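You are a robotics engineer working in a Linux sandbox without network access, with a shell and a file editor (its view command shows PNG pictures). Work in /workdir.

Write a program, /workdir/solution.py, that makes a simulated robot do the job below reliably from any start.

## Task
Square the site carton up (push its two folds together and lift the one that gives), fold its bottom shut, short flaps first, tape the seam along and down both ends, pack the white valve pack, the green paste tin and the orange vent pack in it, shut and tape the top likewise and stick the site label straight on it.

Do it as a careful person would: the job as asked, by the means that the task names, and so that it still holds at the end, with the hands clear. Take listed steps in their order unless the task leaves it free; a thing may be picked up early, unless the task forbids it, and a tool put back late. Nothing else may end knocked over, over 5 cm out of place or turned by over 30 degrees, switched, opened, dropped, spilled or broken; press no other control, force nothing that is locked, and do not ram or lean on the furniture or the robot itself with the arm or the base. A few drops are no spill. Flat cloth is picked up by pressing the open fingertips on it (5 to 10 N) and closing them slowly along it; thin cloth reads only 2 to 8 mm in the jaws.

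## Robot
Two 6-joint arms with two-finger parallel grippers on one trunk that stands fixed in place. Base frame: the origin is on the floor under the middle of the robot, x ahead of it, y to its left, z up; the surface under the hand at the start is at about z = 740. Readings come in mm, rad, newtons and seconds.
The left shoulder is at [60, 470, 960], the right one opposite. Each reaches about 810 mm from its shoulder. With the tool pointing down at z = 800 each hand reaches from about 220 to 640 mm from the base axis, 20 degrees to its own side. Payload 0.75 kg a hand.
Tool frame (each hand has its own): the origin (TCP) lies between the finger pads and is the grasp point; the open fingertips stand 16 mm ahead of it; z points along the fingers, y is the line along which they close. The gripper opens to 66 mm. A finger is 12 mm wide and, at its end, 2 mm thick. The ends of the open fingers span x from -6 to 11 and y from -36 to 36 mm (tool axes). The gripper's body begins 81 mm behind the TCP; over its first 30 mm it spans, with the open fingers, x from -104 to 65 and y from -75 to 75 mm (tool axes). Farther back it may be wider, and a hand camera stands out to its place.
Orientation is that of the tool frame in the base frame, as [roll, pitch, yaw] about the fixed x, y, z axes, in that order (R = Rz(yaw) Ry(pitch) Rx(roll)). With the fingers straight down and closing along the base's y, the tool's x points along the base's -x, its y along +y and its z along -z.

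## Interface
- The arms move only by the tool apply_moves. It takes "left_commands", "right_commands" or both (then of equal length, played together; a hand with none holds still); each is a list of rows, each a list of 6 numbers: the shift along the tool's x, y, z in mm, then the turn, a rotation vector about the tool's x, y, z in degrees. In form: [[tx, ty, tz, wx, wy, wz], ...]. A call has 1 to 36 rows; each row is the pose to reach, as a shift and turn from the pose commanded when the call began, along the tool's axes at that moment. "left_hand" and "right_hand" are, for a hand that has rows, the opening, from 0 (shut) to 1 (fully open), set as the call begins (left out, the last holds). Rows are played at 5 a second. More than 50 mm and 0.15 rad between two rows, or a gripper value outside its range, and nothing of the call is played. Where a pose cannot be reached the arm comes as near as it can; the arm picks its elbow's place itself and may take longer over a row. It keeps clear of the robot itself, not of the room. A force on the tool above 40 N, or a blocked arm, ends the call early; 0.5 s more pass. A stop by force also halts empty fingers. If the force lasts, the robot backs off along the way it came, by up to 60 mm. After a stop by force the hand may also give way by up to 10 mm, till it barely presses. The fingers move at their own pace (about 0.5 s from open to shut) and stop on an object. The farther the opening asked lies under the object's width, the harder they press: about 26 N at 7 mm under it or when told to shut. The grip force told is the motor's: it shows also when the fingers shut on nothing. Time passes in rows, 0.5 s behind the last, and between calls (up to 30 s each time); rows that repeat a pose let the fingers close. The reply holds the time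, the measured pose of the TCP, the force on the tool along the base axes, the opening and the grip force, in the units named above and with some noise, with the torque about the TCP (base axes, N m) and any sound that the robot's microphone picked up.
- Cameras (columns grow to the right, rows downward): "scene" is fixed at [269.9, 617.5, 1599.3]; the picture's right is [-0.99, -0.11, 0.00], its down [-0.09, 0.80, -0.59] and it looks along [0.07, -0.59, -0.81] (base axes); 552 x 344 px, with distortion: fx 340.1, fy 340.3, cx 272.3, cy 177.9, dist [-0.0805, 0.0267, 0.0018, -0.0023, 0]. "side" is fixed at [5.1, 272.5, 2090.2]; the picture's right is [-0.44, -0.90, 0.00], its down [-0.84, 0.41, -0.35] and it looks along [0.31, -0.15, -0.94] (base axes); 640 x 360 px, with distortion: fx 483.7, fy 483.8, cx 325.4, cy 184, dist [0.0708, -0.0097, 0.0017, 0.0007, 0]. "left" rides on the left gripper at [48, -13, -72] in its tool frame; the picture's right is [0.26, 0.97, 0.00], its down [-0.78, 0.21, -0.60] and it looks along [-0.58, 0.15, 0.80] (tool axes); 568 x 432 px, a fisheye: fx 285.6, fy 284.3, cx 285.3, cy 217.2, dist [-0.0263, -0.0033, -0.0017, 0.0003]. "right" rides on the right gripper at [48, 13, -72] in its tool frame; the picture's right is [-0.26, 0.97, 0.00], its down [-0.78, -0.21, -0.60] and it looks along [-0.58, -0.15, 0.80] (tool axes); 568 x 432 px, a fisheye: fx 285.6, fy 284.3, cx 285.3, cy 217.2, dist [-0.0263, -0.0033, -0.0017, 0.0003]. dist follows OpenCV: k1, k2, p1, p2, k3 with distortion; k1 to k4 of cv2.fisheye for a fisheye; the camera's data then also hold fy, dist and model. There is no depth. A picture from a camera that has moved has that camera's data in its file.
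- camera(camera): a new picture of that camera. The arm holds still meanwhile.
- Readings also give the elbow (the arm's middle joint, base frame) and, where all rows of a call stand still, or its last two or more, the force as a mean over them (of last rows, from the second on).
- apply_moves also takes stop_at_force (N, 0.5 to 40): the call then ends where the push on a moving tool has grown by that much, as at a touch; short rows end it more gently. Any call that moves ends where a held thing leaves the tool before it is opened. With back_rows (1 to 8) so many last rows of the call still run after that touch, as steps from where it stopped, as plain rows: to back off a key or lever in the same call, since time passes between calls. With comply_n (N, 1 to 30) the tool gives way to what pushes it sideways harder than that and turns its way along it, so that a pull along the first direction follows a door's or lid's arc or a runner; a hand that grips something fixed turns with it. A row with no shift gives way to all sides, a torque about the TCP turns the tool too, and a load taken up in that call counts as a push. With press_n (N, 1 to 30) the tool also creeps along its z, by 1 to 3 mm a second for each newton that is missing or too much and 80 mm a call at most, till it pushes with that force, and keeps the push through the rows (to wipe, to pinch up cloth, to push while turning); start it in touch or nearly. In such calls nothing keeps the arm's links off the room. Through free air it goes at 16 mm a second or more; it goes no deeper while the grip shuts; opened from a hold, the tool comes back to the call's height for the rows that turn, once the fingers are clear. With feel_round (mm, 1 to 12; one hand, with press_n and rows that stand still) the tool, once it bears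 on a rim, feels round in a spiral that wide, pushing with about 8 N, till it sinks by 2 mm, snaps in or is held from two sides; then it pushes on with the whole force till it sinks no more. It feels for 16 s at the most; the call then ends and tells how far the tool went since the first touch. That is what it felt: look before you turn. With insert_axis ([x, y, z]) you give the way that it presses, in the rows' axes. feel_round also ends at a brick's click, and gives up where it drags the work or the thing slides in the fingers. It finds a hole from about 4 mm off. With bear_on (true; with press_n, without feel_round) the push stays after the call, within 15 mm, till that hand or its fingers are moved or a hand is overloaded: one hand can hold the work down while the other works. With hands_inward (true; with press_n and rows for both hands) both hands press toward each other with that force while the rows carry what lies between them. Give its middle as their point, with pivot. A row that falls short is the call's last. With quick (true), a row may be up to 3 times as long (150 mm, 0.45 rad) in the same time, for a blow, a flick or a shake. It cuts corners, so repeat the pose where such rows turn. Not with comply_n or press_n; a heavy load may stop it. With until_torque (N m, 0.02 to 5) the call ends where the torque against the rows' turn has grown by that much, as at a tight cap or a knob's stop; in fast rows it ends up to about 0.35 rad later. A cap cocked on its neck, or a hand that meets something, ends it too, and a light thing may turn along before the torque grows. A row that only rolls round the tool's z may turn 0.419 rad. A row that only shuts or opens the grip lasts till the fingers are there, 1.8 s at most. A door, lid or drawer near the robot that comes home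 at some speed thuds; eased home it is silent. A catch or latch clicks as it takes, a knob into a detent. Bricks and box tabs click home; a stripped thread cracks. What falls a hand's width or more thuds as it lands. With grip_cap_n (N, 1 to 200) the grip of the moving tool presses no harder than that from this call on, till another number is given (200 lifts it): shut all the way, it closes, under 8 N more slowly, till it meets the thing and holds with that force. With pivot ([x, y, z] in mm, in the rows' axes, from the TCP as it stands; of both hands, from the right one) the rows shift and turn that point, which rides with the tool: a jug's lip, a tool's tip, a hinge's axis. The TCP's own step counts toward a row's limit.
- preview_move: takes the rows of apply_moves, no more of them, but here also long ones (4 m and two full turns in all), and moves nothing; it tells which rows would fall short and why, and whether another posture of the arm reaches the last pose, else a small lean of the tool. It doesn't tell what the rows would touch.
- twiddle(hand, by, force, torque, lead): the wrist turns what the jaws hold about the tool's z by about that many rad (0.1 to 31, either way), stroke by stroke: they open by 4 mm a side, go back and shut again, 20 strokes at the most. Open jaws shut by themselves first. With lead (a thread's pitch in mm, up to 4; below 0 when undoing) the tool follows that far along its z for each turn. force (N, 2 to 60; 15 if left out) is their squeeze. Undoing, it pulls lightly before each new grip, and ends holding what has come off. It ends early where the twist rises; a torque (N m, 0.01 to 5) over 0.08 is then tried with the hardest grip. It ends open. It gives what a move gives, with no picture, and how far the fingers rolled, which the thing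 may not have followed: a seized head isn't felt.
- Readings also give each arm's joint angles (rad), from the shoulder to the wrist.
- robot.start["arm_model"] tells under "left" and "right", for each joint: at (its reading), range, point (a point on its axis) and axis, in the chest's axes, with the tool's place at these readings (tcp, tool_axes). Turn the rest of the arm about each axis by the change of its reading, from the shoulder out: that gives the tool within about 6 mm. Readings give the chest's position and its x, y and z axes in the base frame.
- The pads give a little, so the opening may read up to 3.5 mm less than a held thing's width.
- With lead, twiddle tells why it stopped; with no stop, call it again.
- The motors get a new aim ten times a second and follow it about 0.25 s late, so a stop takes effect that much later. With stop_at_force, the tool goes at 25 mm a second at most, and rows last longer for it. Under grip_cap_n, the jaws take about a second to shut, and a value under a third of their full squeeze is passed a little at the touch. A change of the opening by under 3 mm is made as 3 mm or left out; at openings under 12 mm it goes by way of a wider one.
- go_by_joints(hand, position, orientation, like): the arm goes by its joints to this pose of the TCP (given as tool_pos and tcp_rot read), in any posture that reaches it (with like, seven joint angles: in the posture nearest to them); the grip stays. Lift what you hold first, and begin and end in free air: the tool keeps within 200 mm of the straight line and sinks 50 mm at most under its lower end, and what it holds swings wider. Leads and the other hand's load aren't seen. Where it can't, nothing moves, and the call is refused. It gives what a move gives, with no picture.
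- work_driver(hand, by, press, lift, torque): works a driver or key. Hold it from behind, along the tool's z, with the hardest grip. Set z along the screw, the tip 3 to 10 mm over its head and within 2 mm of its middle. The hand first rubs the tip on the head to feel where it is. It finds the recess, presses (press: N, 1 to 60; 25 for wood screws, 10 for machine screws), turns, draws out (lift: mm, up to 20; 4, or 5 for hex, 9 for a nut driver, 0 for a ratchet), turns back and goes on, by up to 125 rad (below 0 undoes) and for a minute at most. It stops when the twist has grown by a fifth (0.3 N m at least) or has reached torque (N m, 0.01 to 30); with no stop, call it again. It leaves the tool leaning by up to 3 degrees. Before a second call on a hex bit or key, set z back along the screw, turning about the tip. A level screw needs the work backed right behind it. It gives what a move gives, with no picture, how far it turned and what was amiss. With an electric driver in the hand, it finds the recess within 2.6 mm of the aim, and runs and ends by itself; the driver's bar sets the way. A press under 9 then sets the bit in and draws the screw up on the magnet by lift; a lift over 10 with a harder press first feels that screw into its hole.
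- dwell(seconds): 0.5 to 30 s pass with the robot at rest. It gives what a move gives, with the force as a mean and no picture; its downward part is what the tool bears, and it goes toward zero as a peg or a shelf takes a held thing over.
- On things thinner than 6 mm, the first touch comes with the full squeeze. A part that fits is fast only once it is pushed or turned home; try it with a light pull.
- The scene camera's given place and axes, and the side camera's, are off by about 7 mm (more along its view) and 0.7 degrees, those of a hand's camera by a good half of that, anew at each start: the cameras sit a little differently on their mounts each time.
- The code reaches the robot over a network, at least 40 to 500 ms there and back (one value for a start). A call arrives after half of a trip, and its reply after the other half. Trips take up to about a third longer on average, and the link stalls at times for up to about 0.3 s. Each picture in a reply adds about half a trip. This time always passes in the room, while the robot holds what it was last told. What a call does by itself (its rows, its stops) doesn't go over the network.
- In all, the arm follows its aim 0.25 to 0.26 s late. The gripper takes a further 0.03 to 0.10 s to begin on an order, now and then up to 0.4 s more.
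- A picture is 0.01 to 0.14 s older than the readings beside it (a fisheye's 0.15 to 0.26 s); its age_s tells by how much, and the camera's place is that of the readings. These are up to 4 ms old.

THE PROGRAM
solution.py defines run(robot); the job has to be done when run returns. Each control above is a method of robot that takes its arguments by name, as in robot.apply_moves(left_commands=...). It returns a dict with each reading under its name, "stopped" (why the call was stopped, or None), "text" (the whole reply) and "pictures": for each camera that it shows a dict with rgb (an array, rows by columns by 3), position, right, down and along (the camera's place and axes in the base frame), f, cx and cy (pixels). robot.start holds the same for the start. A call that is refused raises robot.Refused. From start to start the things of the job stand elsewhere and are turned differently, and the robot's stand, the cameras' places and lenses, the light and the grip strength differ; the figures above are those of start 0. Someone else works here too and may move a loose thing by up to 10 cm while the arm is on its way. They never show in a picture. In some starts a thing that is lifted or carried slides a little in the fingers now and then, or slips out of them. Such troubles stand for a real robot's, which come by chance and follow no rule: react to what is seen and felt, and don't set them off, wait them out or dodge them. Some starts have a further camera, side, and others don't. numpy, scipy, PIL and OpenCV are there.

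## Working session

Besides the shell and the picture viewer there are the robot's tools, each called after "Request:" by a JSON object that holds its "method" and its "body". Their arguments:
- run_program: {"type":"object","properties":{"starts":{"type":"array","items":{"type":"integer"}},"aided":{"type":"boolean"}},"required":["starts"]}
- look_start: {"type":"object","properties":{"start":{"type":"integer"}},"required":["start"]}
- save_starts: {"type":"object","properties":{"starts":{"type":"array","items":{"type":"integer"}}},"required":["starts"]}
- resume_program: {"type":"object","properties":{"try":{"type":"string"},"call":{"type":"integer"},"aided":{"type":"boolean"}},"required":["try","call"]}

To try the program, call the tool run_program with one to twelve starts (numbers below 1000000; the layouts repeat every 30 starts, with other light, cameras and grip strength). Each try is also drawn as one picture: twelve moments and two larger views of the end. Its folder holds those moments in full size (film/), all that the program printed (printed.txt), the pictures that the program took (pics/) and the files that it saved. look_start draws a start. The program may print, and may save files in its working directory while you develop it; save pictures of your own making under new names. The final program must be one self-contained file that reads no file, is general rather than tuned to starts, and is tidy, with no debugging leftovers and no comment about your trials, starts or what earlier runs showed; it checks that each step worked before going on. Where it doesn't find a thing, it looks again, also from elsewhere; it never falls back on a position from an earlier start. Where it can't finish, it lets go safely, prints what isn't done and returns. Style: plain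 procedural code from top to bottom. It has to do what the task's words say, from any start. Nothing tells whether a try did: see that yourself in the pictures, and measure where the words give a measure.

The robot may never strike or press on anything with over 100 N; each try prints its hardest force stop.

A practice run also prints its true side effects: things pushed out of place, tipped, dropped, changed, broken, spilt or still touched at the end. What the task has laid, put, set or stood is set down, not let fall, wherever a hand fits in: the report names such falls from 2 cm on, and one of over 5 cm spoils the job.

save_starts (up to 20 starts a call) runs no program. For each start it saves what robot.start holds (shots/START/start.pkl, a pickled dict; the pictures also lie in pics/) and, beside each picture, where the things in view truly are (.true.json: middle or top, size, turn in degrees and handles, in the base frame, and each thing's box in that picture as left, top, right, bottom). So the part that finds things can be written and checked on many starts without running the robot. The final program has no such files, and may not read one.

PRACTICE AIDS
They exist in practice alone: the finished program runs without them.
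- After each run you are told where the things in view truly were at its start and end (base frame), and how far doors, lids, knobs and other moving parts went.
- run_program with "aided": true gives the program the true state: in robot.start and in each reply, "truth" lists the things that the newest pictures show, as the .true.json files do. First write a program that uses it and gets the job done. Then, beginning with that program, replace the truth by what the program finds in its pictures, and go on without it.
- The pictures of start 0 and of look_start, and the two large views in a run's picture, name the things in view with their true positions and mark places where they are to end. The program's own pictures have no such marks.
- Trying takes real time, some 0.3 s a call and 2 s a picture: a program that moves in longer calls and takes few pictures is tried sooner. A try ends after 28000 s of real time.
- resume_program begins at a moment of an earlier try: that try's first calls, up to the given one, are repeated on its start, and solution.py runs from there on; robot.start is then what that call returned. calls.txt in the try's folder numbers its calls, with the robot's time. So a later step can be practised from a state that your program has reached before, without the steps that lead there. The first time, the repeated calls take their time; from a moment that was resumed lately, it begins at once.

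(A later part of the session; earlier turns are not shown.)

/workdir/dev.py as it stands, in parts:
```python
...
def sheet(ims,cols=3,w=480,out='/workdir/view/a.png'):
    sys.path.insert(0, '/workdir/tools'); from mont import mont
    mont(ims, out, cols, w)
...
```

Request:
{"method": "run_program", "body": {"starts": [2,4,13,17,21], "aided": true}}

```text
start 2: the program ran to its end; ended at 1152 s after 494 calls; force stops 0; side effects: none; picture: runs/087_start2/film.png
truly, at the start (base frame, mm): site carton middle [440.0, -182.0, 742.0], turned -64.0 degrees; white valve pack middle [422.0, 49.0, 759.0], turned -157.0 degrees; site carton inside top [400.0, -202.0, 818.0], turned -64.0 degrees; green paste tin middle [297.0, 72.0, 758.0], turned 47.0 degrees; orange vent pack middle [311.0, 218.0, 756.0], turned 43.0 degrees; site label middle [556.0, 100.0, 815.0], turned -59.0 degrees; site carton left bottom flap middle [348.0, -188.0, 748.0], turned to 0.0 degrees (shut 90.0, open 0.0); site carton left wall middle [425.0, -150.0, 748.0], turned to 2.0 degrees (shut 90.0, open 0.0); site carton front bottom flap middle [361.0, -221.0, 742.0], turned to 0.0 degrees (shut 90.0, open 0.0); site carton left top flap middle [501.0, -113.0, 748.0], turned to 0.0 degrees (shut 90.0, open 0.0); site carton front top flap middle [520.0, -142.0, 742.0], turned to 0.0 degrees (shut 90.0, open 0.0); site carton back bottom flap middle [427.0, -356.0, 751.0], turned to 0.0 degrees (shut 90.0, open 0.0); site carton back wall middle [507.0, -316.0, 751.0], turned to 178.0 degrees (shut 90.0, open 0.0); label feeder middle [578.0, 113.0, 777.0], turned -59.0 degrees; site carton back top flap middle [586.0, -277.0, 751.0], turned to 0.0 degrees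 (shut 90.0, open 0.0); blue tape gun middle [469.0, -557.0, 769.0], turned 29.0 degrees
truly, at the end (base frame, mm): site carton middle [384.0, -154.0, 866.0], turned -25.0 degrees; white valve pack middle [421.0, 186.0, 759.0], turned -157.0 degrees; site carton inside top [417.0, -85.0, 911.0], turned -25.0 degrees; green paste tin middle [378.0, 286.0, 758.0], turned 95.0 degrees; orange vent pack middle [311.0, 218.0, 756.0], turned 43.0 degrees; site label middle [556.0, 100.0, 815.0], turned -59.0 degrees; blue tape gun middle [515.0, -648.0, 769.0], turned 15.0 degrees
truly, parts that move: site carton left bottom flap turns from 90 (shut) to 0 (open) degrees: 0 at the start, 0 to 0.1 on the way, 0.1 at the end; site carton left wall turns from 90 (shut) to 0 (open) degrees: 2 at the start, 2 to 135 on the way, 76.9 at the end; site carton front bottom flap turns from 90 (shut) to 0 (open) degrees: 0 at the start, 0 to 0.5 on the way, 0.5 at the end; site carton left top flap turns from 90 (shut) to 0 (open) degrees: 0 at the start, 0 to 0 on the way, -0 at the end; site carton front top flap turns from 90 (shut) to 0 (open) degrees: 0 at the start, -1.2 to 0.2 on the way, -1.2 at the end; site carton back bottom flap turns from 90 (shut) to 0 (open) degrees: 0 at the start, 0 to 0.8 on the way, 0.7 at the end; site carton back wall turns from 90 (shut) to 0 (open) degrees: 178 at the start, 45 to 178 on the way, 103.1 at the end; site carton back top flap turns from 90 (shut) to 0 (open) degrees: 0 at the start, 0 to 5.2 on the way, 1.4 at the end

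start 4: the program ran to its end; ended at 936 s after 451 calls; force stops 1, the hardest at 40 N; side effects: none; picture: runs/087_start4/film.png
truly, at the start (base frame, mm): site carton middle [415.0, -75.0, 742.0], turned -90.0 degrees; white valve pack middle [558.0, 272.0, 759.0], turned -89.0 degrees; site carton inside top [370.0, -75.0, 818.0], turned -90.0 degrees; green paste tin middle [315.0, 92.0, 758.0], turned 2.0 degrees; orange vent pack middle [402.0, 265.0, 756.0], turned -163.0 degrees; site label middle [530.0, 150.0, 815.0], turned -90.0 degrees; label feeder middle [556.0, 150.0, 777.0], turned -90.0 degrees; site carton left bottom flap middle [330.0, -40.0, 748.0], turned to 0.0 degrees (shut 90.0, open 0.0); site carton front bottom flap middle [326.0, -75.0, 742.0], turned to 0.0 degrees (shut 90.0, open 0.0); site carton back bottom flap middle [326.0, -225.0, 751.0], turned to 0.0 degrees (shut 90.0, open 0.0); site carton left wall middle [415.0, -40.0, 748.0], turned to 2.0 degrees (shut 90.0, open 0.0); site carton right bottom flap middle [330.0, -260.0, 744.0], turned to -0.0 degrees (shut 90.0, open 0.0); site carton back wall middle [415.0, -225.0, 751.0], turned to 178.0 degrees (shut 90.0, open 0.0); site carton right wall middle [415.0, -260.0, 744.0], turned to 2.0 degrees (shut 90.0, open 0.0); site carton left top flap middle [500.0, -40.0, 748.0], turned to 0.0 degrees (shut 90.0, open 0.0); site carton front top flap middle [504.0, -75.0, 742.0], turned to 0.0 degrees (shut 90.0, open 0.0)
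truly, at the end (base frame, mm): site carton middle [281.0, -154.0, 866.0], turned -38.0 degrees; white valve pack middle [558.0, 272.0, 759.0], turned -89.0 degrees; site carton inside top [328.0, -94.0, 911.0], turned -38.0 degrees; green paste tin middle [318.0, 223.0, 758.0], turned 102.0 degrees; orange vent pack middle [402.0, 265.0, 756.0], turned -163.0 degrees; site label middle [531.0, 154.0, 815.0], turned -91.0 degrees; site carton right bottom flap middle [421.0, -167.0, 951.0], turned to 0.0 degrees (shut 90.0, open 0.0); site carton front bottom flap middle [281.0, -154.0, 955.0], turned to 1.1 degrees (shut 90.0, open 0.0); site carton right wall middle [421.0, -167.0, 866.0], turned to 84.9 degrees (shut 90.0, open 0.0)
truly, parts that move: site carton left bottom flap turns from 90 (shut) to 0 (open) degrees: 0 at the start, 0 to 0 on the way, 0 at the end; site carton front bottom flap turns from 90 (shut) to 0 (open) degrees: 0 at the start, 0 to 1.3 on the way, 1.1 at the end; site carton back bottom flap turns from 90 (shut) to 0 (open) degrees: 0 at the start, -0.1 to 0 on the way, -0.1 at the end; site carton left wall turns from 90 (shut) to 0 (open) degrees: 2 at the start, 2 to 135 on the way, 84.9 at the end; site carton right bottom flap turns from 90 (shut) to 0 (open) degrees: -0 at the start, -0 to -0 on the way, 0 at the end; site carton back wall turns from 90 (shut) to 0 (open) degrees: 178 at the start, 45 to 178 on the way, 95.1 at the end; site carton right wall turns from 90 (shut) to 0 (open) degrees: 2 at the start, 2 to 135 on the way, 84.9 at the end; site carton left top flap turns from 90 (shut) to 0 (open) degrees: 0 at the start, 0 to 30.6 on the way, 12.8 at the end

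start 13: the program ran to its end; ended at 1168 s after 558 calls; force stops 0; side effects: none; picture: runs/087_start13/film.png
truly, at the start (base frame, mm): site carton middle [500.0, -203.0, 742.0], turned -62.0 degrees; white valve pack middle [391.0, -10.0, 759.0], turned -180.0 degrees; site carton inside top [460.0, -224.0, 818.0], turned -62.0 degrees; green paste tin middle [395.0, 219.0, 758.0], turned 18.0 degrees; orange vent pack middle [404.0, 119.0, 756.0], turned -120.0 degrees; site label middle [505.0, 40.0, 815.0], turned -104.0 degrees; site carton front bottom flap middle [421.0, -244.0, 742.0], turned to 0.0 degrees (shut 90.0, open 0.0); site carton left bottom flap middle [408.0, -212.0, 748.0], turned to 0.0 degrees (shut 90.0, open 0.0); site carton back bottom flap middle [491.0, -377.0, 751.0], turned to 0.0 degrees (shut 90.0, open 0.0); label feeder middle [530.0, 34.0, 777.0], turned -104.0 degrees; site carton left wall middle [483.0, -172.0, 748.0], turned to 2.0 degrees (shut 90.0, open 0.0); site carton back wall middle [570.0, -335.0, 751.0], turned to 178.0 degrees (shut 90.0, open 0.0); site carton left top flap middle [558.0, -132.0, 748.0], turned to 0.0 degrees (shut 90.0, open 0.0); site carton front top flap middle [578.0, -161.0, 742.0], turned to 0.0 degrees (shut 90.0, open 0.0); site carton back top flap middle [648.0, -294.0, 751.0], turned to 0.0 degrees (shut 90.0, open 0.0); blue tape gun middle [573.0, -595.0, 769.0], turned 33.0 degrees
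truly, at the end (base frame, mm): site carton middle [346.0, -298.0, 742.0], turned 3.0 degrees; white valve pack middle [516.0, 173.0, 759.0], turned 180.0 degrees; site carton inside top [349.0, -342.0, 818.0], turned 3.0 degrees; green paste tin middle [395.0, 219.0, 758.0], turned 18.0 degrees; orange vent pack middle [404.0, 119.0, 756.0], turned -120.0 degrees; site label middle [505.0, 40.0, 815.0], turned -104.0 degrees; site carton back bottom flap middle [381.0, -385.0, 892.0], turned to 0.4 degrees (shut 90.0, open 0.0); site carton back wall middle [376.0, -296.0, 892.0], turned to 101.5 degrees (shut 90.0, open 0.0); site carton left bottom flap middle [254.0, -388.0, 818.0], turned to -1.2 degrees (shut 90.0, open 0.0); site carton right bottom flap middle [478.0, -375.0, 817.0], turned to 0.0 degrees (shut 90.0, open 0.0); site carton left wall middle [250.0, -303.0, 818.0], turned to 78.5 degrees (shut 90.0, open 0.0); site carton front bottom flap middle [352.0, -386.0, 742.0], turned to 1.1 degrees (shut 90.0, open 0.0); site carton back top flap middle [371.0, -207.0, 893.0], turned to -0.5 degrees (shut 90.0, open 0.0); site carton right wall middle [473.0, -290.0, 817.0], turned to 78.5 degrees (shut 90.0, open 0.0); site carton left top flap middle [245.0, -219.0, 818.0], turned to 0.0 degrees (shut 90.0, open 0.0)
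truly, parts that move: site carton front bottom flap turns from 90 (shut) to 0 (open) degrees: 0 at the start, 0 to 1.1 on the way, 1.1 at the end; site carton left bottom flap turns from 90 (shut) to 0 (open) degrees: 0 at the start, -1.2 to 0.1 on the way, -1.2 at the end; site carton back bottom flap turns from 90 (shut) to 0 (open) degrees: 0 at the start, 0 to 1.4 on the way, 0.4 at the end; site carton left wall turns from 90 (shut) to 0 (open) degrees: 2 at the start, 2 to 135 on the way, 78.5 at the end; site carton back wall turns from 90 (shut) to 0 (open) degrees: 178 at the start, 45 to 178 on the way, 101.5 at the end; site carton left top flap turns from 90 (shut) to 0 (open) degrees: 0 at the start, 0 to 0 on the way, 0 at the end; site carton front top flap turns from 90 (shut) to 0 (open) degrees: 0 at the start, 0 to 0.1 on the way, -0 at the end; site carton back top flap turns from 90 (shut) to 0 (open) degrees: 0 at the start, -0.5 to 8.9 on the way, -0.5 at the end

start 17: the program crashed; ended at 746 s after 370 calls; force stops 1, the hardest at 40 N; side effects: none; picture: runs/087_start17/film.png
truly, at the start (base frame, mm): white valve pack middle [378.0, 62.0, 759.0], turned 140.0 degrees; site carton inside top [420.0, -125.0, 818.0], turned -90.0 degrees; green paste tin middle [420.0, 254.0, 758.0], turned -157.0 degrees; orange vent pack middle [485.0, 51.0, 756.0], turned 91.0 degrees; site label middle [580.0, 100.0, 815.0], turned -90.0 degrees; site carton left bottom flap middle [380.0, -90.0, 748.0], turned to 0.0 degrees (shut 90.0, open 0.0); site carton front bottom flap middle [376.0, -125.0, 742.0], turned to 0.0 degrees (shut 90.0, open 0.0); site carton left wall middle [465.0, -90.0, 748.0], turned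 to 2.0 degrees (shut 90.0, open 0.0); site carton back bottom flap middle [376.0, -275.0, 751.0], turned to 0.0 degrees (shut 90.0, open 0.0); site carton right bottom flap middle [380.0, -310.0, 744.0], turned to -0.0 degrees (shut 90.0, open 0.0); site carton back wall middle [465.0, -275.0, 751.0], turned to 178.0 degrees (shut 90.0, open 0.0); site carton left top flap middle [550.0, -90.0, 748.0], turned to 0.0 degrees (shut 90.0, open 0.0); site carton front top flap middle [554.0, -125.0, 742.0], turned to 0.0 degrees (shut 90.0, open 0.0); site carton right wall middle [465.0, -310.0, 744.0], turned to 2.0 degrees (shut 90.0, open 0.0); site carton back top flap middle [554.0, -275.0, 751.0], turned to 0.0 degrees (shut 90.0, open 0.0); site carton right top flap middle [550.0, -310.0, 744.0], turned to -0.0 degrees (shut 90.0, open 0.0)
truly, at the end (base frame, mm): site carton middle [438.0, -122.0, 742.0], turned -97.0 degrees; white valve pack middle [336.0, 236.0, 759.0], turned 89.0 degrees; site carton inside top [394.0, -116.0, 819.0], turned -97.0 degrees; green paste tin middle [420.0, 254.0, 758.0], turned -157.0 degrees; orange vent pack middle [494.0, 193.0, 756.0], turned 42.0 degrees; site label middle [580.0, 100.0, 815.0], turned -90.0 degrees; blue tape gun middle [472.0, -626.0, 769.0], turned 4.0 degrees; site carton right wall middle [415.0, -302.0, 767.0], turned to 19.3 degrees (shut 90.0, open 0.0); site carton right bottom flap middle [330.0, -291.0, 767.0], turned to 0.4 degrees (shut 90.0, open 0.0); site carton back wall middle [420.0, -262.0, 795.0], turned to 160.7 degrees (shut 90.0, open 0.0); site carton back bottom flap middle [332.0, -251.0, 795.0], turned to -0.0 degrees (shut 90.0, open 0.0); site carton right top flap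 middle [499.0, -313.0, 767.0], turned to 0.1 degrees (shut 90.0, open 0.0); site carton back top flap middle [508.0, -274.0, 795.0], turned to -0.0 degrees (shut 90.0, open 0.0)
truly, parts that move: site carton left bottom flap turns from 90 (shut) to 0 (open) degrees: 0 at the start, -0.1 to 0.3 on the way, -0 at the end; site carton front bottom flap turns from 90 (shut) to 0 (open) degrees: 0 at the start, 0 to 0.6 on the way, 0.4 at the end; site carton left wall turns from 90 (shut) to 0 (open) degrees: 2 at the start, 2 to 98.5 on the way, 19.3 at the end; site carton back bottom flap turns from 90 (shut) to 0 (open) degrees: 0 at the start, 0 to 0.1 on the way, -0 at the end; site carton right bottom flap turns from 90 (shut) to 0 (open) degrees: -0 at the start, -0 to 0.4 on the way, 0.4 at the end; site carton back wall turns from 90 (shut) to 0 (open) degrees: 178 at the start, 81.5 to 178 on the way, 160.7 at the end; site carton left top flap turns from 90 (shut) to 0 (open) degrees: 0 at the start, 0 to 14.8 on the way, 1.4 at the end; site carton front top flap turns from 90 (shut) to 0 (open) degrees: 0 at the start, -1.5 to 0.1 on the way, -0.2 at the end
Traceback (most recent call last):
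  File "solution.py", line 18, in run
    try: attempt(step)
         ~~~~~~~^^^^^^
  File "/workdir/src/z_run.py", line 79, in attempt
    return step()
  File "solution.py", line 11, in step
    K=S['carton']['K']; take_gun(); back=rng.random()<0.35
      ~^^^^^^^^^^
KeyError: 'carton'

start 21: the program ran to its end; ended at 1765 s after 698 calls; force stops 0; side effects: none; picture: runs/087_start21/film.png
truly, at the start (base frame, mm): white valve pack middle [362.0, 57.0, 759.0], turned -162.0 degrees; site carton inside top [525.0, -214.0, 818.0], turned -90.0 degrees; green paste tin middle [528.0, 188.0, 758.0], turned 128.0 degrees; orange vent pack middle [380.0, -46.0, 756.0], turned -35.0 degrees; site label middle [482.0, 15.0, 815.0], turned -89.0 degrees; label feeder middle [508.0, 16.0, 777.0], turned -89.0 degrees; site carton left bottom flap middle [485.0, -179.0, 748.0], turned to 0.0 degrees (shut 90.0, open 0.0); site carton front bottom flap middle [481.0, -214.0, 742.0], turned to 0.0 degrees (shut 90.0, open 0.0); site carton back bottom flap middle [482.0, -364.0, 751.0], turned to 0.0 degrees (shut 90.0, open 0.0); site carton left wall middle [570.0, -179.0, 748.0], turned to 2.0 degrees (shut 90.0, open 0.0); site carton back wall middle [571.0, -364.0, 751.0], turned to 178.0 degrees (shut 90.0, open 0.0); site carton left top flap middle [655.0, -178.0, 748.0], turned to 0.0 degrees (shut 90.0, open 0.0); site carton front top flap middle [659.0, -213.0, 742.0], turned to 0.0 degrees (shut 90.0, open 0.0); site carton back top flap middle [660.0, -363.0, 751.0], turned to 0.0 degrees (shut 90.0, open 0.0)
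truly, at the end (base frame, mm): site carton middle [359.0, -220.0, 866.0], turned -35.0 degrees; white valve pack middle [371.0, 120.0, 759.0], turned -162.0 degrees; site carton inside top [403.0, -157.0, 911.0], turned -35.0 degrees; green paste tin middle [528.0, 188.0, 758.0], turned 128.0 degrees; orange vent pack middle [351.0, 199.0, 756.0], turned 13.0 degrees; site label middle [482.0, 15.0, 815.0], turned -89.0 degrees; site carton front bottom flap middle [359.0, -219.0, 955.0], turned to 0.3 degrees (shut 90.0, open 0.0); site carton right bottom flap middle [502.0, -227.0, 951.0], turned to -0.0 degrees (shut 90.0, open 0.0); site carton right wall middle [502.0, -227.0, 866.0], turned to 82.7 degrees (shut 90.0, open 0.0); blue tape gun middle [567.0, -692.0, 769.0], turned 106.0 degrees; site carton front top flap middle [359.0, -219.0, 778.0], turned to 0.7 degrees (shut 90.0, open 0.0)
truly, parts that move: site carton left bottom flap turns from 90 (shut) to 0 (open) degrees: 0 at the start, 0 to 0 on the way, 0 at the end; site carton front bottom flap turns from 90 (shut) to 0 (open) degrees: 0 at the start, 0 to 0.3 on the way, 0.3 at the end; site carton back bottom flap turns from 90 (shut) to 0 (open) degrees: 0 at the start, 0 to 0 on the way, 0 at the end; site carton left wall turns from 90 (shut) to 0 (open) degrees: 2 at the start, 2 to 135 on the way, 82.7 at the end; site carton back wall turns from 90 (shut) to 0 (open) degrees: 178 at the start, 45 to 178 on the way, 97.3 at the end; site carton left top flap turns from 90 (shut) to 0 (open) degrees: 0 at the start, 0 to 0 on the way, 0 at the end; site carton front top flap turns from 90 (shut) to 0 (open) degrees: 0 at the start, 0 to 0.7 on the way, 0.7 at the end; site carton back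 top flap turns from 90 (shut) to 0 (open) degrees: 0 at the start, 0 to 0 on the way, 0 at the end
```

```bash
cd /workdir; for d in runs/087_*; do echo "--- $d"; grep "DROP\|FOUND\|RECOV\|Mishap\|trailed\|drawn\|FAILED\|While" $d/log.txt | grep -v "test drop" | cut -c1-150 | sed 's/ handle z.*//'; done
```

```text
--- runs/087_start13
 227 DROP False 0.9 [ 621. -313.  983.]
 246 FOUND [ 662. -301.  769.] 130 [0. 0. 1.] true [ 667. -301.  769.] 128.0 0
 253 drawn
 263 FOUND [ 594. -342.  769.] 168 [0. 0. 1.] true [ 599. -341.  769.] 167.0 0
 276 trailed to [ 572. -670.] 105
 285 FOUND [ 567. -669.  769.] 105 [0. 0. 1.] true [ 572. -670.  769.] 105.0 0
 296 trailed to [ 572. -670.] 105
 305 FOUND [ 566. -664.  769.] 105 [0. 0. 1.] true [ 571. -665.  769.] 104.0 0
 311 Mishap: stopped in row 15 (right hand): the held thing left the tool; the commanded pose is now the measured one
 327 FOUND [ 598. -692.  769.] 108 [0. 0. 1.] true [ 603. -694.  769.] 107.0 0
 334 drawn
 343 FOUND [ 536. -583.  769.] 107 [0. 0. 1.] true [ 540. -585.  769.] 106.0 0
 357 trailed to [ 558. -656.] 15
 366 FOUND [ 555. -654.  769.] 14 [0. 0. 1.] true [ 556. -654.  769.] 14.0 0
 366 RECOVERED
 380 DROP False 0.6 [ 628. -368.  964.]
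 398 FOUND [ 628. -355.  789.] 140 [ 0.4 -0.9  0. ] true [ 632. -356.  789.] 140.0 90
 405 drawn
 414 FOUND [ 575. -428.  762.] 151 [ 0.   0.1 -1. ] true [ 578. -430.  767.] 151.0 176
 426 trailed to [ 558. -656.] 15
 435 FOUND [ 561. -663.  769.] 15 [0. 0. 1.] true [ 562. -663.  769.] 15.0 0
 435 RECOVERED
 451 DROP True 0.6 [ 345.  -74. 1192.]
 478 FOUND [ 376. -182.  769.] 113 [0. 0. 1.] true [ 375. -182.  773.] 112.0 1
 478 Mishap: the tape gun lies where it cannot be taken
 524 FOUND [ 372. -182.  769.] 112 [0. 0. 1.] true [ 375. -182.  773.] 112.0 1
 524 Mishap: the tape gun lies where it cannot be taken
 550 FOUND [ 374. -182.  769.] 112 [0. 0. 1.] true [ 375. -182.  773.] 112.0 1
 550 Mishap: the tape gun lies where it cannot be taken
 558 NOT RECOVERED [375.0, -186.0, 773.0] 112.0 1 [[426.0, -266.0, 775.0]] age 1
--- runs/087_start17
 173 Mishap: stopped in row 12 (right hand): the force on the tool passed its limit at 40 N (the readings are from after the stop); the commanded pose
 271 Mishap: stopped in row 5 (left hand): the arm was blocked; the commanded pose is now the measured one
 310 Mishap: the flat carton is no longer where it was
 327 Mishap: the flat carton is no longer where it was
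 344 Mishap: the flat carton is no longer where it was
 361 Mishap: the flat carton is no longer where it was
 369 FAILED Trouble('too many mishaps') attempt:88 < go:142
--- runs/087_start2
  87 Mishap: stopped in row 6 (left hand): the held thing left the tool; the commanded pose is now the measured one
 237 DROP True 0.3 [ 362. -289. 1241.]
 256 FOUND [ 266. -255.  769.] 140 [0. 0. 1.] true [ 270. -256.  769.] 140.0 0
 272 Mishap: stopped in row 15 (right hand): the held thing left the tool; the commanded pose is now the measured one
 288 FOUND [ 490. -721.  762.] 55 [ 0.   0.1 -1. ] true [ 485. -721.  767.] 57.0 175
 300 trailed to [ 518. -645.] 15
 309 FOUND [ 520. -654.  769.] 14 [0. 0. 1.] true [ 519. -654.  769.] 15.0 0
 309 RECOVERED
 324 DROP False 0.5 [ 629. -393.  945.]
 342 FOUND [ 568. -377.  789.] 88 [ 0.4 -0.9  0. ] true [ 569. -378.  789.] 88.0 90
 349 drawn
 358 FOUND [ 633. -388.  769.] 82 [0. 0. 1.] true [ 635. -389.  769.] 83.0 0
 377 RECOVERED
 393 DROP False 0.8 [ 618. -279. 1007.]
 417 FOUND [ 697. -384.  769.] 94 [0. 0. 1.] true [ 699. -384.  769.] 95.0 0
 424 drawn
 433 FOUND [ 602. -427.  769.] 104 [0. 0. 1.] true [ 606. -428.  769.] 105.0 0
 440 drawn
 449 FOUND [ 543. -433.  769.] 134 [0. 0. 1.] true [ 547. -433.  769.] 134.0 0
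 457 Mishap: stopped in row 26 (right hand): the held thing left the tool; the commanded pose is now the measured one
 474 FOUND [ 574. -700.  762.] -43 [ 0.   0.1 -1. ] true [ 571. -694.  767.] -42.0 176
 485 trailed to [ 504. -645.] 15
 494 FOUND [ 508. -653.  769.] 14 [0. 0. 1.] true [ 508. -654.  769.] 15.0 0
 494 RECOVERED
--- runs/087_start21
 248 DROP False 0.8 [ 617. -324.  993.]
 267 FOUND [ 584. -466.  762.] 152 [ 0.   0.1 -1. ] true [ 586. -468.  767.] 152.0 176
 282 trailed to [ 570. -695.] 105
 291 FOUND [ 566. -695.  769.] 106 [0. 0. 1.] true [ 571. -697.  769.] 106.0 0
 302 trailed to [ 570. -695.] 105
 311 FOUND [ 563. -690.  769.] 106 [0. 0. 1.] true [ 568. -692.  769.] 106.0 0
 322 trailed to [ 570. -695.] 105
 331 FOUND [ 562. -693.  769.] 106 [0. 0. 1.] true [ 567. -695.  769.] 106.0 0
 343 trailed to [ 570. -695.] 105
 352 FOUND [ 564. -689.  769.] 105 [0. 0. 1.] true [ 569. -690.  769.] 105.0 0
 364 trailed to [ 570. -695.] 105
 373 FOUND [ 561. -690.  769.] 106 [0. 0. 1.] true [ 565. -692.  769.] 107.0 0
 386 trailed to [ 570. -695.] 105
 395 FOUND [ 564. -692.  769.] 105 [0. 0. 1.] true [ 569. -693.  769.] 106.0 0
 407 trailed to [ 570. -695.] 105
 407 Mishap: the tape gun could not be laid right
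 423 FOUND [ 562. -690.  769.] 105 [0. 0. 1.] true [ 567. -691.  769.] 106.0 0
 436 trailed to [ 570. -695.] 105
 445 FOUND [ 560. -692.  769.] 105 [0. 0. 1.] true [ 565. -694.  769.] 105.0 0
 457 trailed to [ 570. -695.] 105
 466 FOUND [ 562. -691.  769.] 105 [0. 0. 1.] true [ 566. -693.  769.] 105.0 0
 479 trailed to [ 570. -695.] 105
 488 FOUND [ 561. -693.  769.] 106 [0. 0. 1.] true [ 566. -694.  769.] 106.0 0
 500 trailed to [ 570. -695.] 105
 509 FOUND [ 563. -691.  769.] 106 [0. 0. 1.] true [ 568. -692.  769.] 106.0 0
 521 trailed to [ 570. -695.] 105
 530 FOUND [ 563. -692.  769.] 106 [0. 0. 1.] true [ 567. -694.  769.] 106.0 0
 537 Mishap: stopped in row 10 (right hand): the held thing left the tool; the commanded pose is now the measured one
 553 FOUND [ 551. -693.  769.] 99 [0. 0. 1.] true [ 556. -695.  769.] 99.0 0
 564 trailed to [ 570. -695.] 105
 573 FOUND [ 562. -690.  769.] 106 [0. 0. 1.] true [ 567. -692.  769.] 106.0 0
 586 trailed to [ 570. -695.] 105
 595 FOUND [ 564. -694.  769.] 106 [0. 0. 1.] true [ 569. -695.  769.] 106.0 0
 607 trailed to [ 570. -695.] 105
 616 FOUND [ 561. -691.  769.] 106 [0. 0. 1.] true [ 566. -693.  769.] 106.0 0
 628 trailed to [ 570. -695.] 105
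 637 FOUND [ 562. -691.  769.] 105 [0. 0. 1.] true [ 567. -692.  769.] 105.0 0
 648 trailed to [ 570. -695.] 105
 657 FOUND [ 562. -692.  769.] 106 [0. 0. 1.] true [ 567. -693.  769.] 106.0 0
 670 trailed to [ 570. -695.] 105
 679 FOUND [ 561. -691.  769.] 106 [0. 0. 1.] true [ 565. -692.  769.] 106.0 0
 691 trailed to [ 570. -695.] 105
 691 Mishap: the tape gun could not be laid right
 698 NOT RECOVERED [567.0, -692.0, 769.0] 106.0 0 [[610.0, -778.0, 769.0]] age 0
--- runs/087_start4
 162 Mishap: stopped in row 12 (right hand): the force on the tool passed its limit at 40 N (the readings are from after the stop); the commanded pose
 207 DROP False 0.7 [ 583. -327.  970.]
 226 FOUND [ 605. -271.  769.] 116 [0. 0. 1.] true [ 610. -271.  769.] 116.0 0
 233 drawn
 249 FOUND [ 669. -380.  769.] 117 [0. 0. 1.] true [ 672. -381.  769.] 118.0 0
 256 drawn
 265 FOUND [ 578. -398.  769.] 152 [0. 0. 1.] true [ 584. -398.  769.] 152.0 0
 279 trailed to [ 444. -595.] 15
 288 FOUND [ 445. -595.  769.] 15 [0. 0. 1.] true [ 445. -596.  769.] 16.0 0
 288 RECOVERED
 303 DROP False 0.5 [ 576. -393.  945.]
 322 FOUND [ 529. -354.  789.] 95 [ 0.4 -0.9  0. ] true [ 531. -356.  789.] 95.0 90
 329 drawn
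 338 FOUND [ 604. -356.  769.] 84 [0. 0. 1.] true [ 607. -357.  769.] 85.0 0
 360 RECOVERED
 374 DROP False 0.6 [ 583. -345.  957.]
 392 FOUND [ 572. -204.  769.] 144 [0. 0. 1.] true [ 578. -204.  769.] 144.0 0
 392 Mishap: the tape gun lies where it cannot be taken
 417 FOUND [ 573. -204.  769.] 144 [0. 0. 1.] true [ 578. -204.  769.] 144.0 0
 417 Mishap: the tape gun lies where it cannot be taken
 443 FOUND [ 573. -204.  769.] 144 [0. 0. 1.] true [ 578. -204.  769.] 144.0 0
 443 Mishap: the tape gun lies where it cannot be taken
 451 NOT RECOVERED [581.0, -200.0, 769.0] 144.0 0 [[666.0, -241.0, 769.0]] age 1
```

```bash
cd /workdir; awk '$1>=150 && $1<=330' runs/087_start17/log.txt | cut -c1-200; echo; awk '$1>=140 && $1<=185' runs/087_start4/log.txt | cut -c1-200; awk '$1>=168 && $1<=173' runs/087_start17/trace.txt;  awk '$1>=157 && $1<=162' runs/087_start4/trace.txt
```

```text
 162 square_up share 0.36 K [ 471. -232.  779.] -89 err [ 0.3 -0.9 -0.4] [ 0.4 -0.   0.5] upper [-0.  3.  1. -2.] true [-0.  0.  0.  0.] shear -61/-62
 173   [stopped: stopped in row 12 (right hand): the force on the tool passed its limit at 40 N (the readin square_up/fold_over ]
 173 Mishap: stopped in row 12 (right hand): the force on the tool passed its limit at 40 N (the readings are from after the stop); the commanded pose is now the measured one
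 173    AT fold_over:122 < square_up:149 < attempt:79
 186 square_up share 0.88 K [ 466. -112.  803.] -93 err [ 0.5 -0.6 -2.9] [-0.2 -0.4  0.4] upper [-1.  4.  3. -4.] true [-0.  0.  0.  0.] shear -42/-42
 201 square_up share 0.30 K [ 451. -234.  755.] -93 err [ 0.7 -0.7 -1.1] [ 0.3 -0.   0.5] upper [-1. -2.  2.  2.] true [ 0. -0. -0.  0.] shear -81/-82
 207 prepare_squaring flat carton True [ 452. -236.] -92 err [-1.3  1. ] -0.7
 214 make_room vent pack True [488.  85.] 88 err [-0.1 -1.7] 1.7
 227 make_room vent pack True [489.  66.] 89 err [ 0.3 -2.1] 1.7
 238 make_room vent pack True [492.  39.] -87 err [-0.3 -1.2] -1.3
 242 take_good vent pack True [492.  39.] -88 err [-0.3 -1. ] -0.6
 260 open_fold flat carton True [ 452. -239.] -93 err [-1.1  4.1] 0.5
 271   [stopped: stopped in row 5 (left hand): the arm was blocked; the commanded pose is now the measured  square_up/open_fold ]
 271 Mishap: stopped in row 5 (left hand): the arm was blocked; the commanded pose is now the measured one
 271    AT open_fold:92 < square_up:135 < attempt:79
 285 prepare_squaring flat carton True [ 432. -196.] -97 err [-0.1  3.3] 0.0
 291 make_room valve pack True [335. 200.] -91 err [ 0.  -0.5] 0.3
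 295 take_good valve pack True [335. 200.] -91 err [-0.6 -0.1] 0.0
 310 drag_flat flat carton False [ 432. -196.] -97 err [-0.1  3.3] 0.0
 310 Mishap: the flat carton is no longer where it was
 310    AT drag_flat:13 < prepare_squaring:56 < square_up:134 < attempt:79
 324 prepare_squaring flat carton True [ 431. -195.] -97 err [0.5 1.7] 0.4
 327 drag_flat flat carton False [ 431. -195.] -97 err [0.5 1.7] 0.4
 327 Mishap: the flat carton is no longer where it was
 327    AT drag_flat:13 < prepare_squaring:56 < square_up:134 < attempt:79

 152 square_up share 0.93 K [416. -70. 800.] -91 err [ 0.8 -0.6  0.2] [ 0.1 -0.8  0.2] upper [ 1. -1.  2.  7.] true [-0.  0.  0.  0.] shear -42/-43
 162   [stopped: stopped in row 12 (right hand): the force on the tool passed its limit at 40 N (the readin square_up/fold_over ]
 162 Mishap: stopped in row 12 (right hand): the force on the tool passed its limit at 40 N (the readings are from after the stop); the commanded pose is now the measured one
 162    AT fold_over:122 < square_up:149 < attempt:79
 175 square_up share 0.90 K [410. -43. 818.] -94 err [ 0.7 -0.2  0.9] [-0.  -0.1  0.3] upper [-0. -5. -3.  9.] true [0. 0. 0. 1.] shear 0/0
 175 CHECKPOINT t4_3 087_start4 175
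 175 == 3 stand it up t=385
168 apply_ fold_over:117  R20 [ 464. -306.  892.] F[ 3. -4. -2.] w24.0 
169 apply_ fold_over:118  R4 [ 464. -305.  891.] F[ 4. -7. 13.] w24.3 
170 apply_ fold_over:119  L11 [471. -29. 866.] F[ 2. -2. -5.] w0.0 
171 apply_ travel:160  L20 [ 354.  524. 1098.] F[6. 1. 3.] w65.6 
172 apply_ fold_over:121  R10 [ 461. -245.  883.] F[-7. -4.  1.] w23.7 
173 apply_ fold_over:122  R12 [ 472. -162.  901.] F[5. 2. 2.] w25.9 
157 apply_ fold_over:117  R14 [ 411. -147.  895.] F[-7. -5.  2.] w24.4 
158 apply_ fold_over:118  R4 [ 411. -147.  895.] F[ 3. -1. 10.] w25.2 
159 apply_ fold_over:119  L11 [428. 119. 867.] F[ 0. -0. -6.] w0.0 
160 apply_ travel:160  L15 [ 350.  530. 1102.] F[ 1. -0. -4.] w65.5 
161 apply_ fold_over:121  R14 [414. -89. 895.] F[-9. -9.  7.] w24.8 
162 apply_ fold_over:122  R13 [430. -56. 874.] F[6. 4. 5.] w23.3 
```

```bash
cd /workdir; for d in runs/08[0167]_*; do echo -n "${d##*/}: "; grep "square_up share" $d/log.txt | sed -E 's/.*K \[ *([0-9]+)\. +(-?[0-9]+)\..*shear (.*)\/(.*)/(\1,\2) \4;/' | tr '\n' ' '; echo; done; python3 - <<'E'
import sys; sys.path.insert(0,'/workdir')
from dev import *
ims=[]
for tr,ns in (('087_start17',(159,162,174,327)),('087_start4',(152,163))):
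  for n in ns:
    k,r=pickle.load(open(f'runs/{tr}/replies/{n}.pkl','rb'))
    if k=='camera': ims.append(list(r['pictures'].values())[0]['rgb'][:,:,::-1].copy())
sheet(ims,3,460)
E
```

```text
080_start0: (406,-157) -63; (395,-107) -11; (394,-100) -5; 
080_start15: (444,-138) -62; (434,-84) -12; (433,-75) -5; 
080_start17: (465,-227) -62; (465,-171) -9; 
080_start18: (466,-218) -62; (464,-148) -57; (464,-148) -57; (464,-147) -57; 
080_start19: (426,-227) -62; (407,-182) -11; (404,-177) -5; 
080_start3: (430,-80) -62; (428,-24) -8; 
080_start6: (432,-224) -62; (414,-173) -10; (412,-167) -4; 
080_start8: (457,-230) -62; (466,-176) -11; (469,-167) -5; 
081_start17: 
081_start18: (463,-215) -62; (456,-160) -12; (456,-151) -5; 
081_start20: (395,-285) -62; (405,-235) -10; (406,-227) -4; 
081_start21: (395,-309) -62; (397,-256) -11; (399,-248) -4; 
081_start22: (453,-89) -62; (450,-28) -16; (448,-17) -6; 
081_start23: (448,-224) -62; (451,-170) -11; (452,-162) -5; 
081_start24: (414,-206) -62; (424,-147) -14; (425,-135) -7; 
081_start25: (463,-235) -62; (466,-177) -13; (466,-170) -5; 
081_start26: (418,-307) -62; (417,-250) -8; 
081_start27: (448,-249) -63; (423,-201) -11; (420,-192) -5; 
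081_start28: (461,-197) -62; (451,-146) -11; (450,-140) -4; 
081_start29: 
086_start13: (458,-295) -62; (435,-244) -13; (431,-232) -6; 
086_start17: (464,-243) -62; (458,-189) -9; 
086_start2: (466,-254) -63; (441,-204) -10; 
086_start21: (417,-309) -62; (413,-220) -56; (413,-319) -87; (416,-318) -65; (412,-224) -56; (413,-321) -87; (407,-323) -62; (409,-266) -11; 
086_start4: (428,-183) -62; (429,-128) -10; 
087_start13: (461,-303) -62; (436,-255) -12; (432,-247) -6; 
087_start17: (471,-232) -62; (466,-112) -42; (451,-234) -82; 
087_start2: (462,-247) -61; (438,-198) -10; 
087_start21: (405,-308) -62; (410,-251) -11; (412,-240) -6; 
087_start4: (426,-187) -62; (416,-70) -43; (410,-43) 0; 
```

View /workdir/view/a.png

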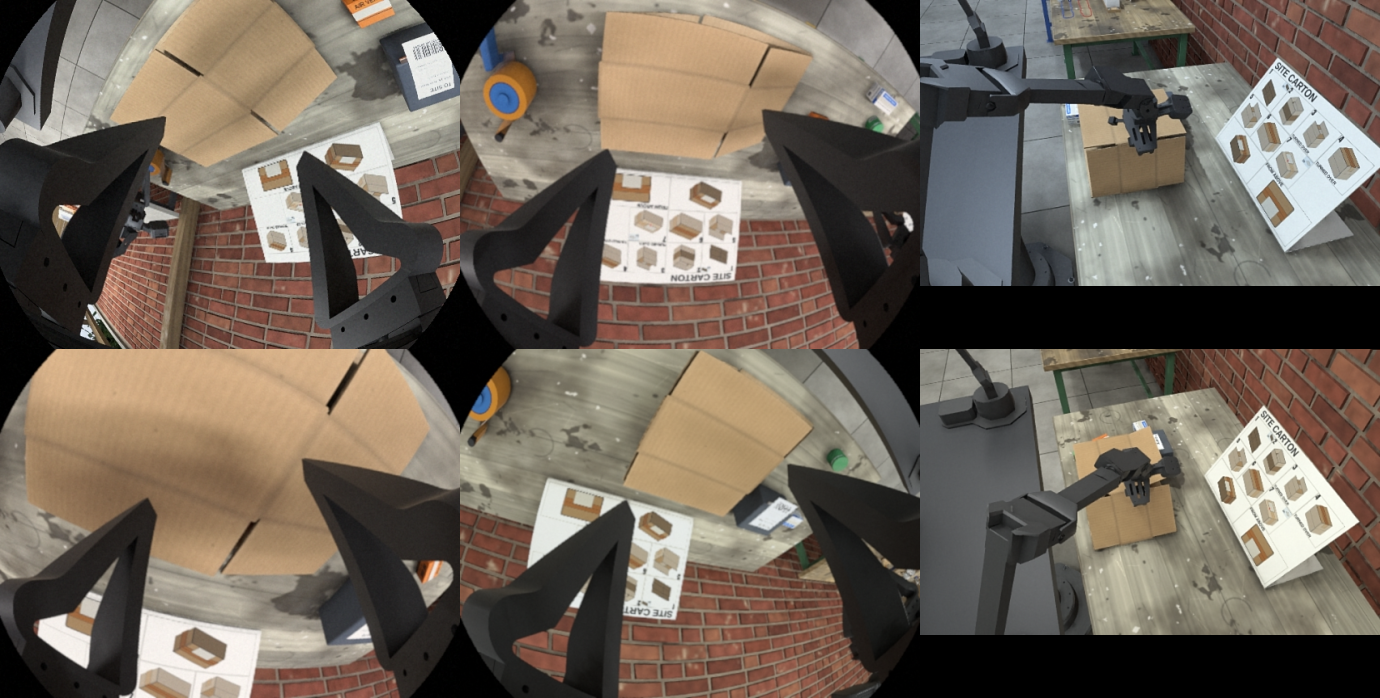

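```bash
cd /workdir; cat > /tmp/fo.py <<'E'
import sys; sys.path.insert(0,'/workdir')
from dev import *
for tr in sys.argv[1:]:
    L_=[l.split() for l in open(f'runs/{tr}/trace.txt')]
    ks=[int(l[0]) for l in L_ if l[2].startswith('fold_over')]
    k0=ks[2]; out=[]
    for k in range(k0,k0+7):
        kind,r=pickle.load(open(f'runs/{tr}/replies/{k}.pkl','rb'))
        if kind=='camera': break
        p=np.array(r['right_tool_pos']); 
        if k==k0: p0=p
        out.append('(%d %d|%d %d)'%(*(p-p0)[1:].round(),*np.round(r['right_force'][1:])))
    print(tr[:3],tr[9:],p0.round(),' '.join(out))
E
python3 /tmp/fo.py 080_start18 086_start21 087_start17 087_start4; echo; python3 /tmp/fo.py 081_start18 087_start21 086_start17 086_start4 081_start22 081_start24 080_start0 080_start3 081_start26
```

```text
080 18 [ 470. -286.  892.] (0 0|-3 0) (0 -1|-4 10) (0 -1|-1 0)
086 21 [ 422. -384.  901.] (0 0|-7 -2) (0 -2|-7 13) (4 -2|-4 12) (5 -2|-4 12) (31 -6|0 0) (69 0|0 -2) (136 -37|-2 1)
087 17 [ 464. -306.  892.] (0 0|-4 -2) (0 -1|-7 13) (2 -1|-5 12) (3 -1|-4 12) (61 -8|-4 1) (144 9|2 2)
087 4 [ 426. -251.  894.] (0 0|-3 -2) (0 -1|-5 17) (0 -1|-4 15) (0 -1|-4 16) (59 -7|-5 3) (152 8|-8 32) (32 0|4 -3)

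081 18 [ 470. -283.  892.] (0 0|-3 -4) (0 -1|-4 12) (0 -1|-3 10) (1 -1|-3 10) (65 2|-3 7) (133 -31|-6 6) (33 4|2 -1)
087 21 [ 409. -382.  899.] (0 0|-8 -1) (0 0|-7 15) (3 0|-3 13) (3 0|-4 15) (70 1|0 1) (69 2|0 3) (138 -33|-3 4)
086 17 [ 460. -312.  894.] (0 0|-2 -2) (0 0|-3 15) (0 0|-2 14) (0 0|-3 13) (59 -1|-2 2) (124 -34|-7 9) (30 2|0 3)
086 4 [ 424. -247.  894.] (0 0|-3 -2) (0 0|-2 12) (0 0|-3 12) (0 0|-3 12) (64 -1|-3 7) (131 -31|-7 12) (32 3|4 -2)
081 22 [ 466. -159.  906.] (0 0|-3 -3) (0 -1|-3 11) (0 -1|-4 11) (0 -1|-3 11) (64 -2|-4 6) (112 -23|0 1) (131 -27|-8 1)
081 24 [ 406. -272.  895.] (0 0|-3 0) (1 -1|-3 13) (1 -1|-3 12) (1 -1|-3 11) (64 0|-1 7) (88 -7|0 1) (133 -26|-3 2)
080 0 [ 420. -225.  894.] (0 0|-2 -1) (0 -1|-4 12) (0 -1|-3 12) (0 -1|-3 13) (64 -2|-3 5) (127 -33|-9 11) (32 2|4 -2)
080 3 [ 429. -146.  902.] (0 0|-5 3) (1 0|-3 12) (1 0|-2 12) (1 0|-2 12) (59 -4|-4 5) (124 -39|-9 5) (32 0|4 -2)
081 26 [ 416. -374.  898.] (0 0|-4 -1) (0 0|-4 13) (0 0|-4 15) (0 0|-3 14) (61 -1|-1 3) (125 -35|-7 14) (33 1|1 4)
```

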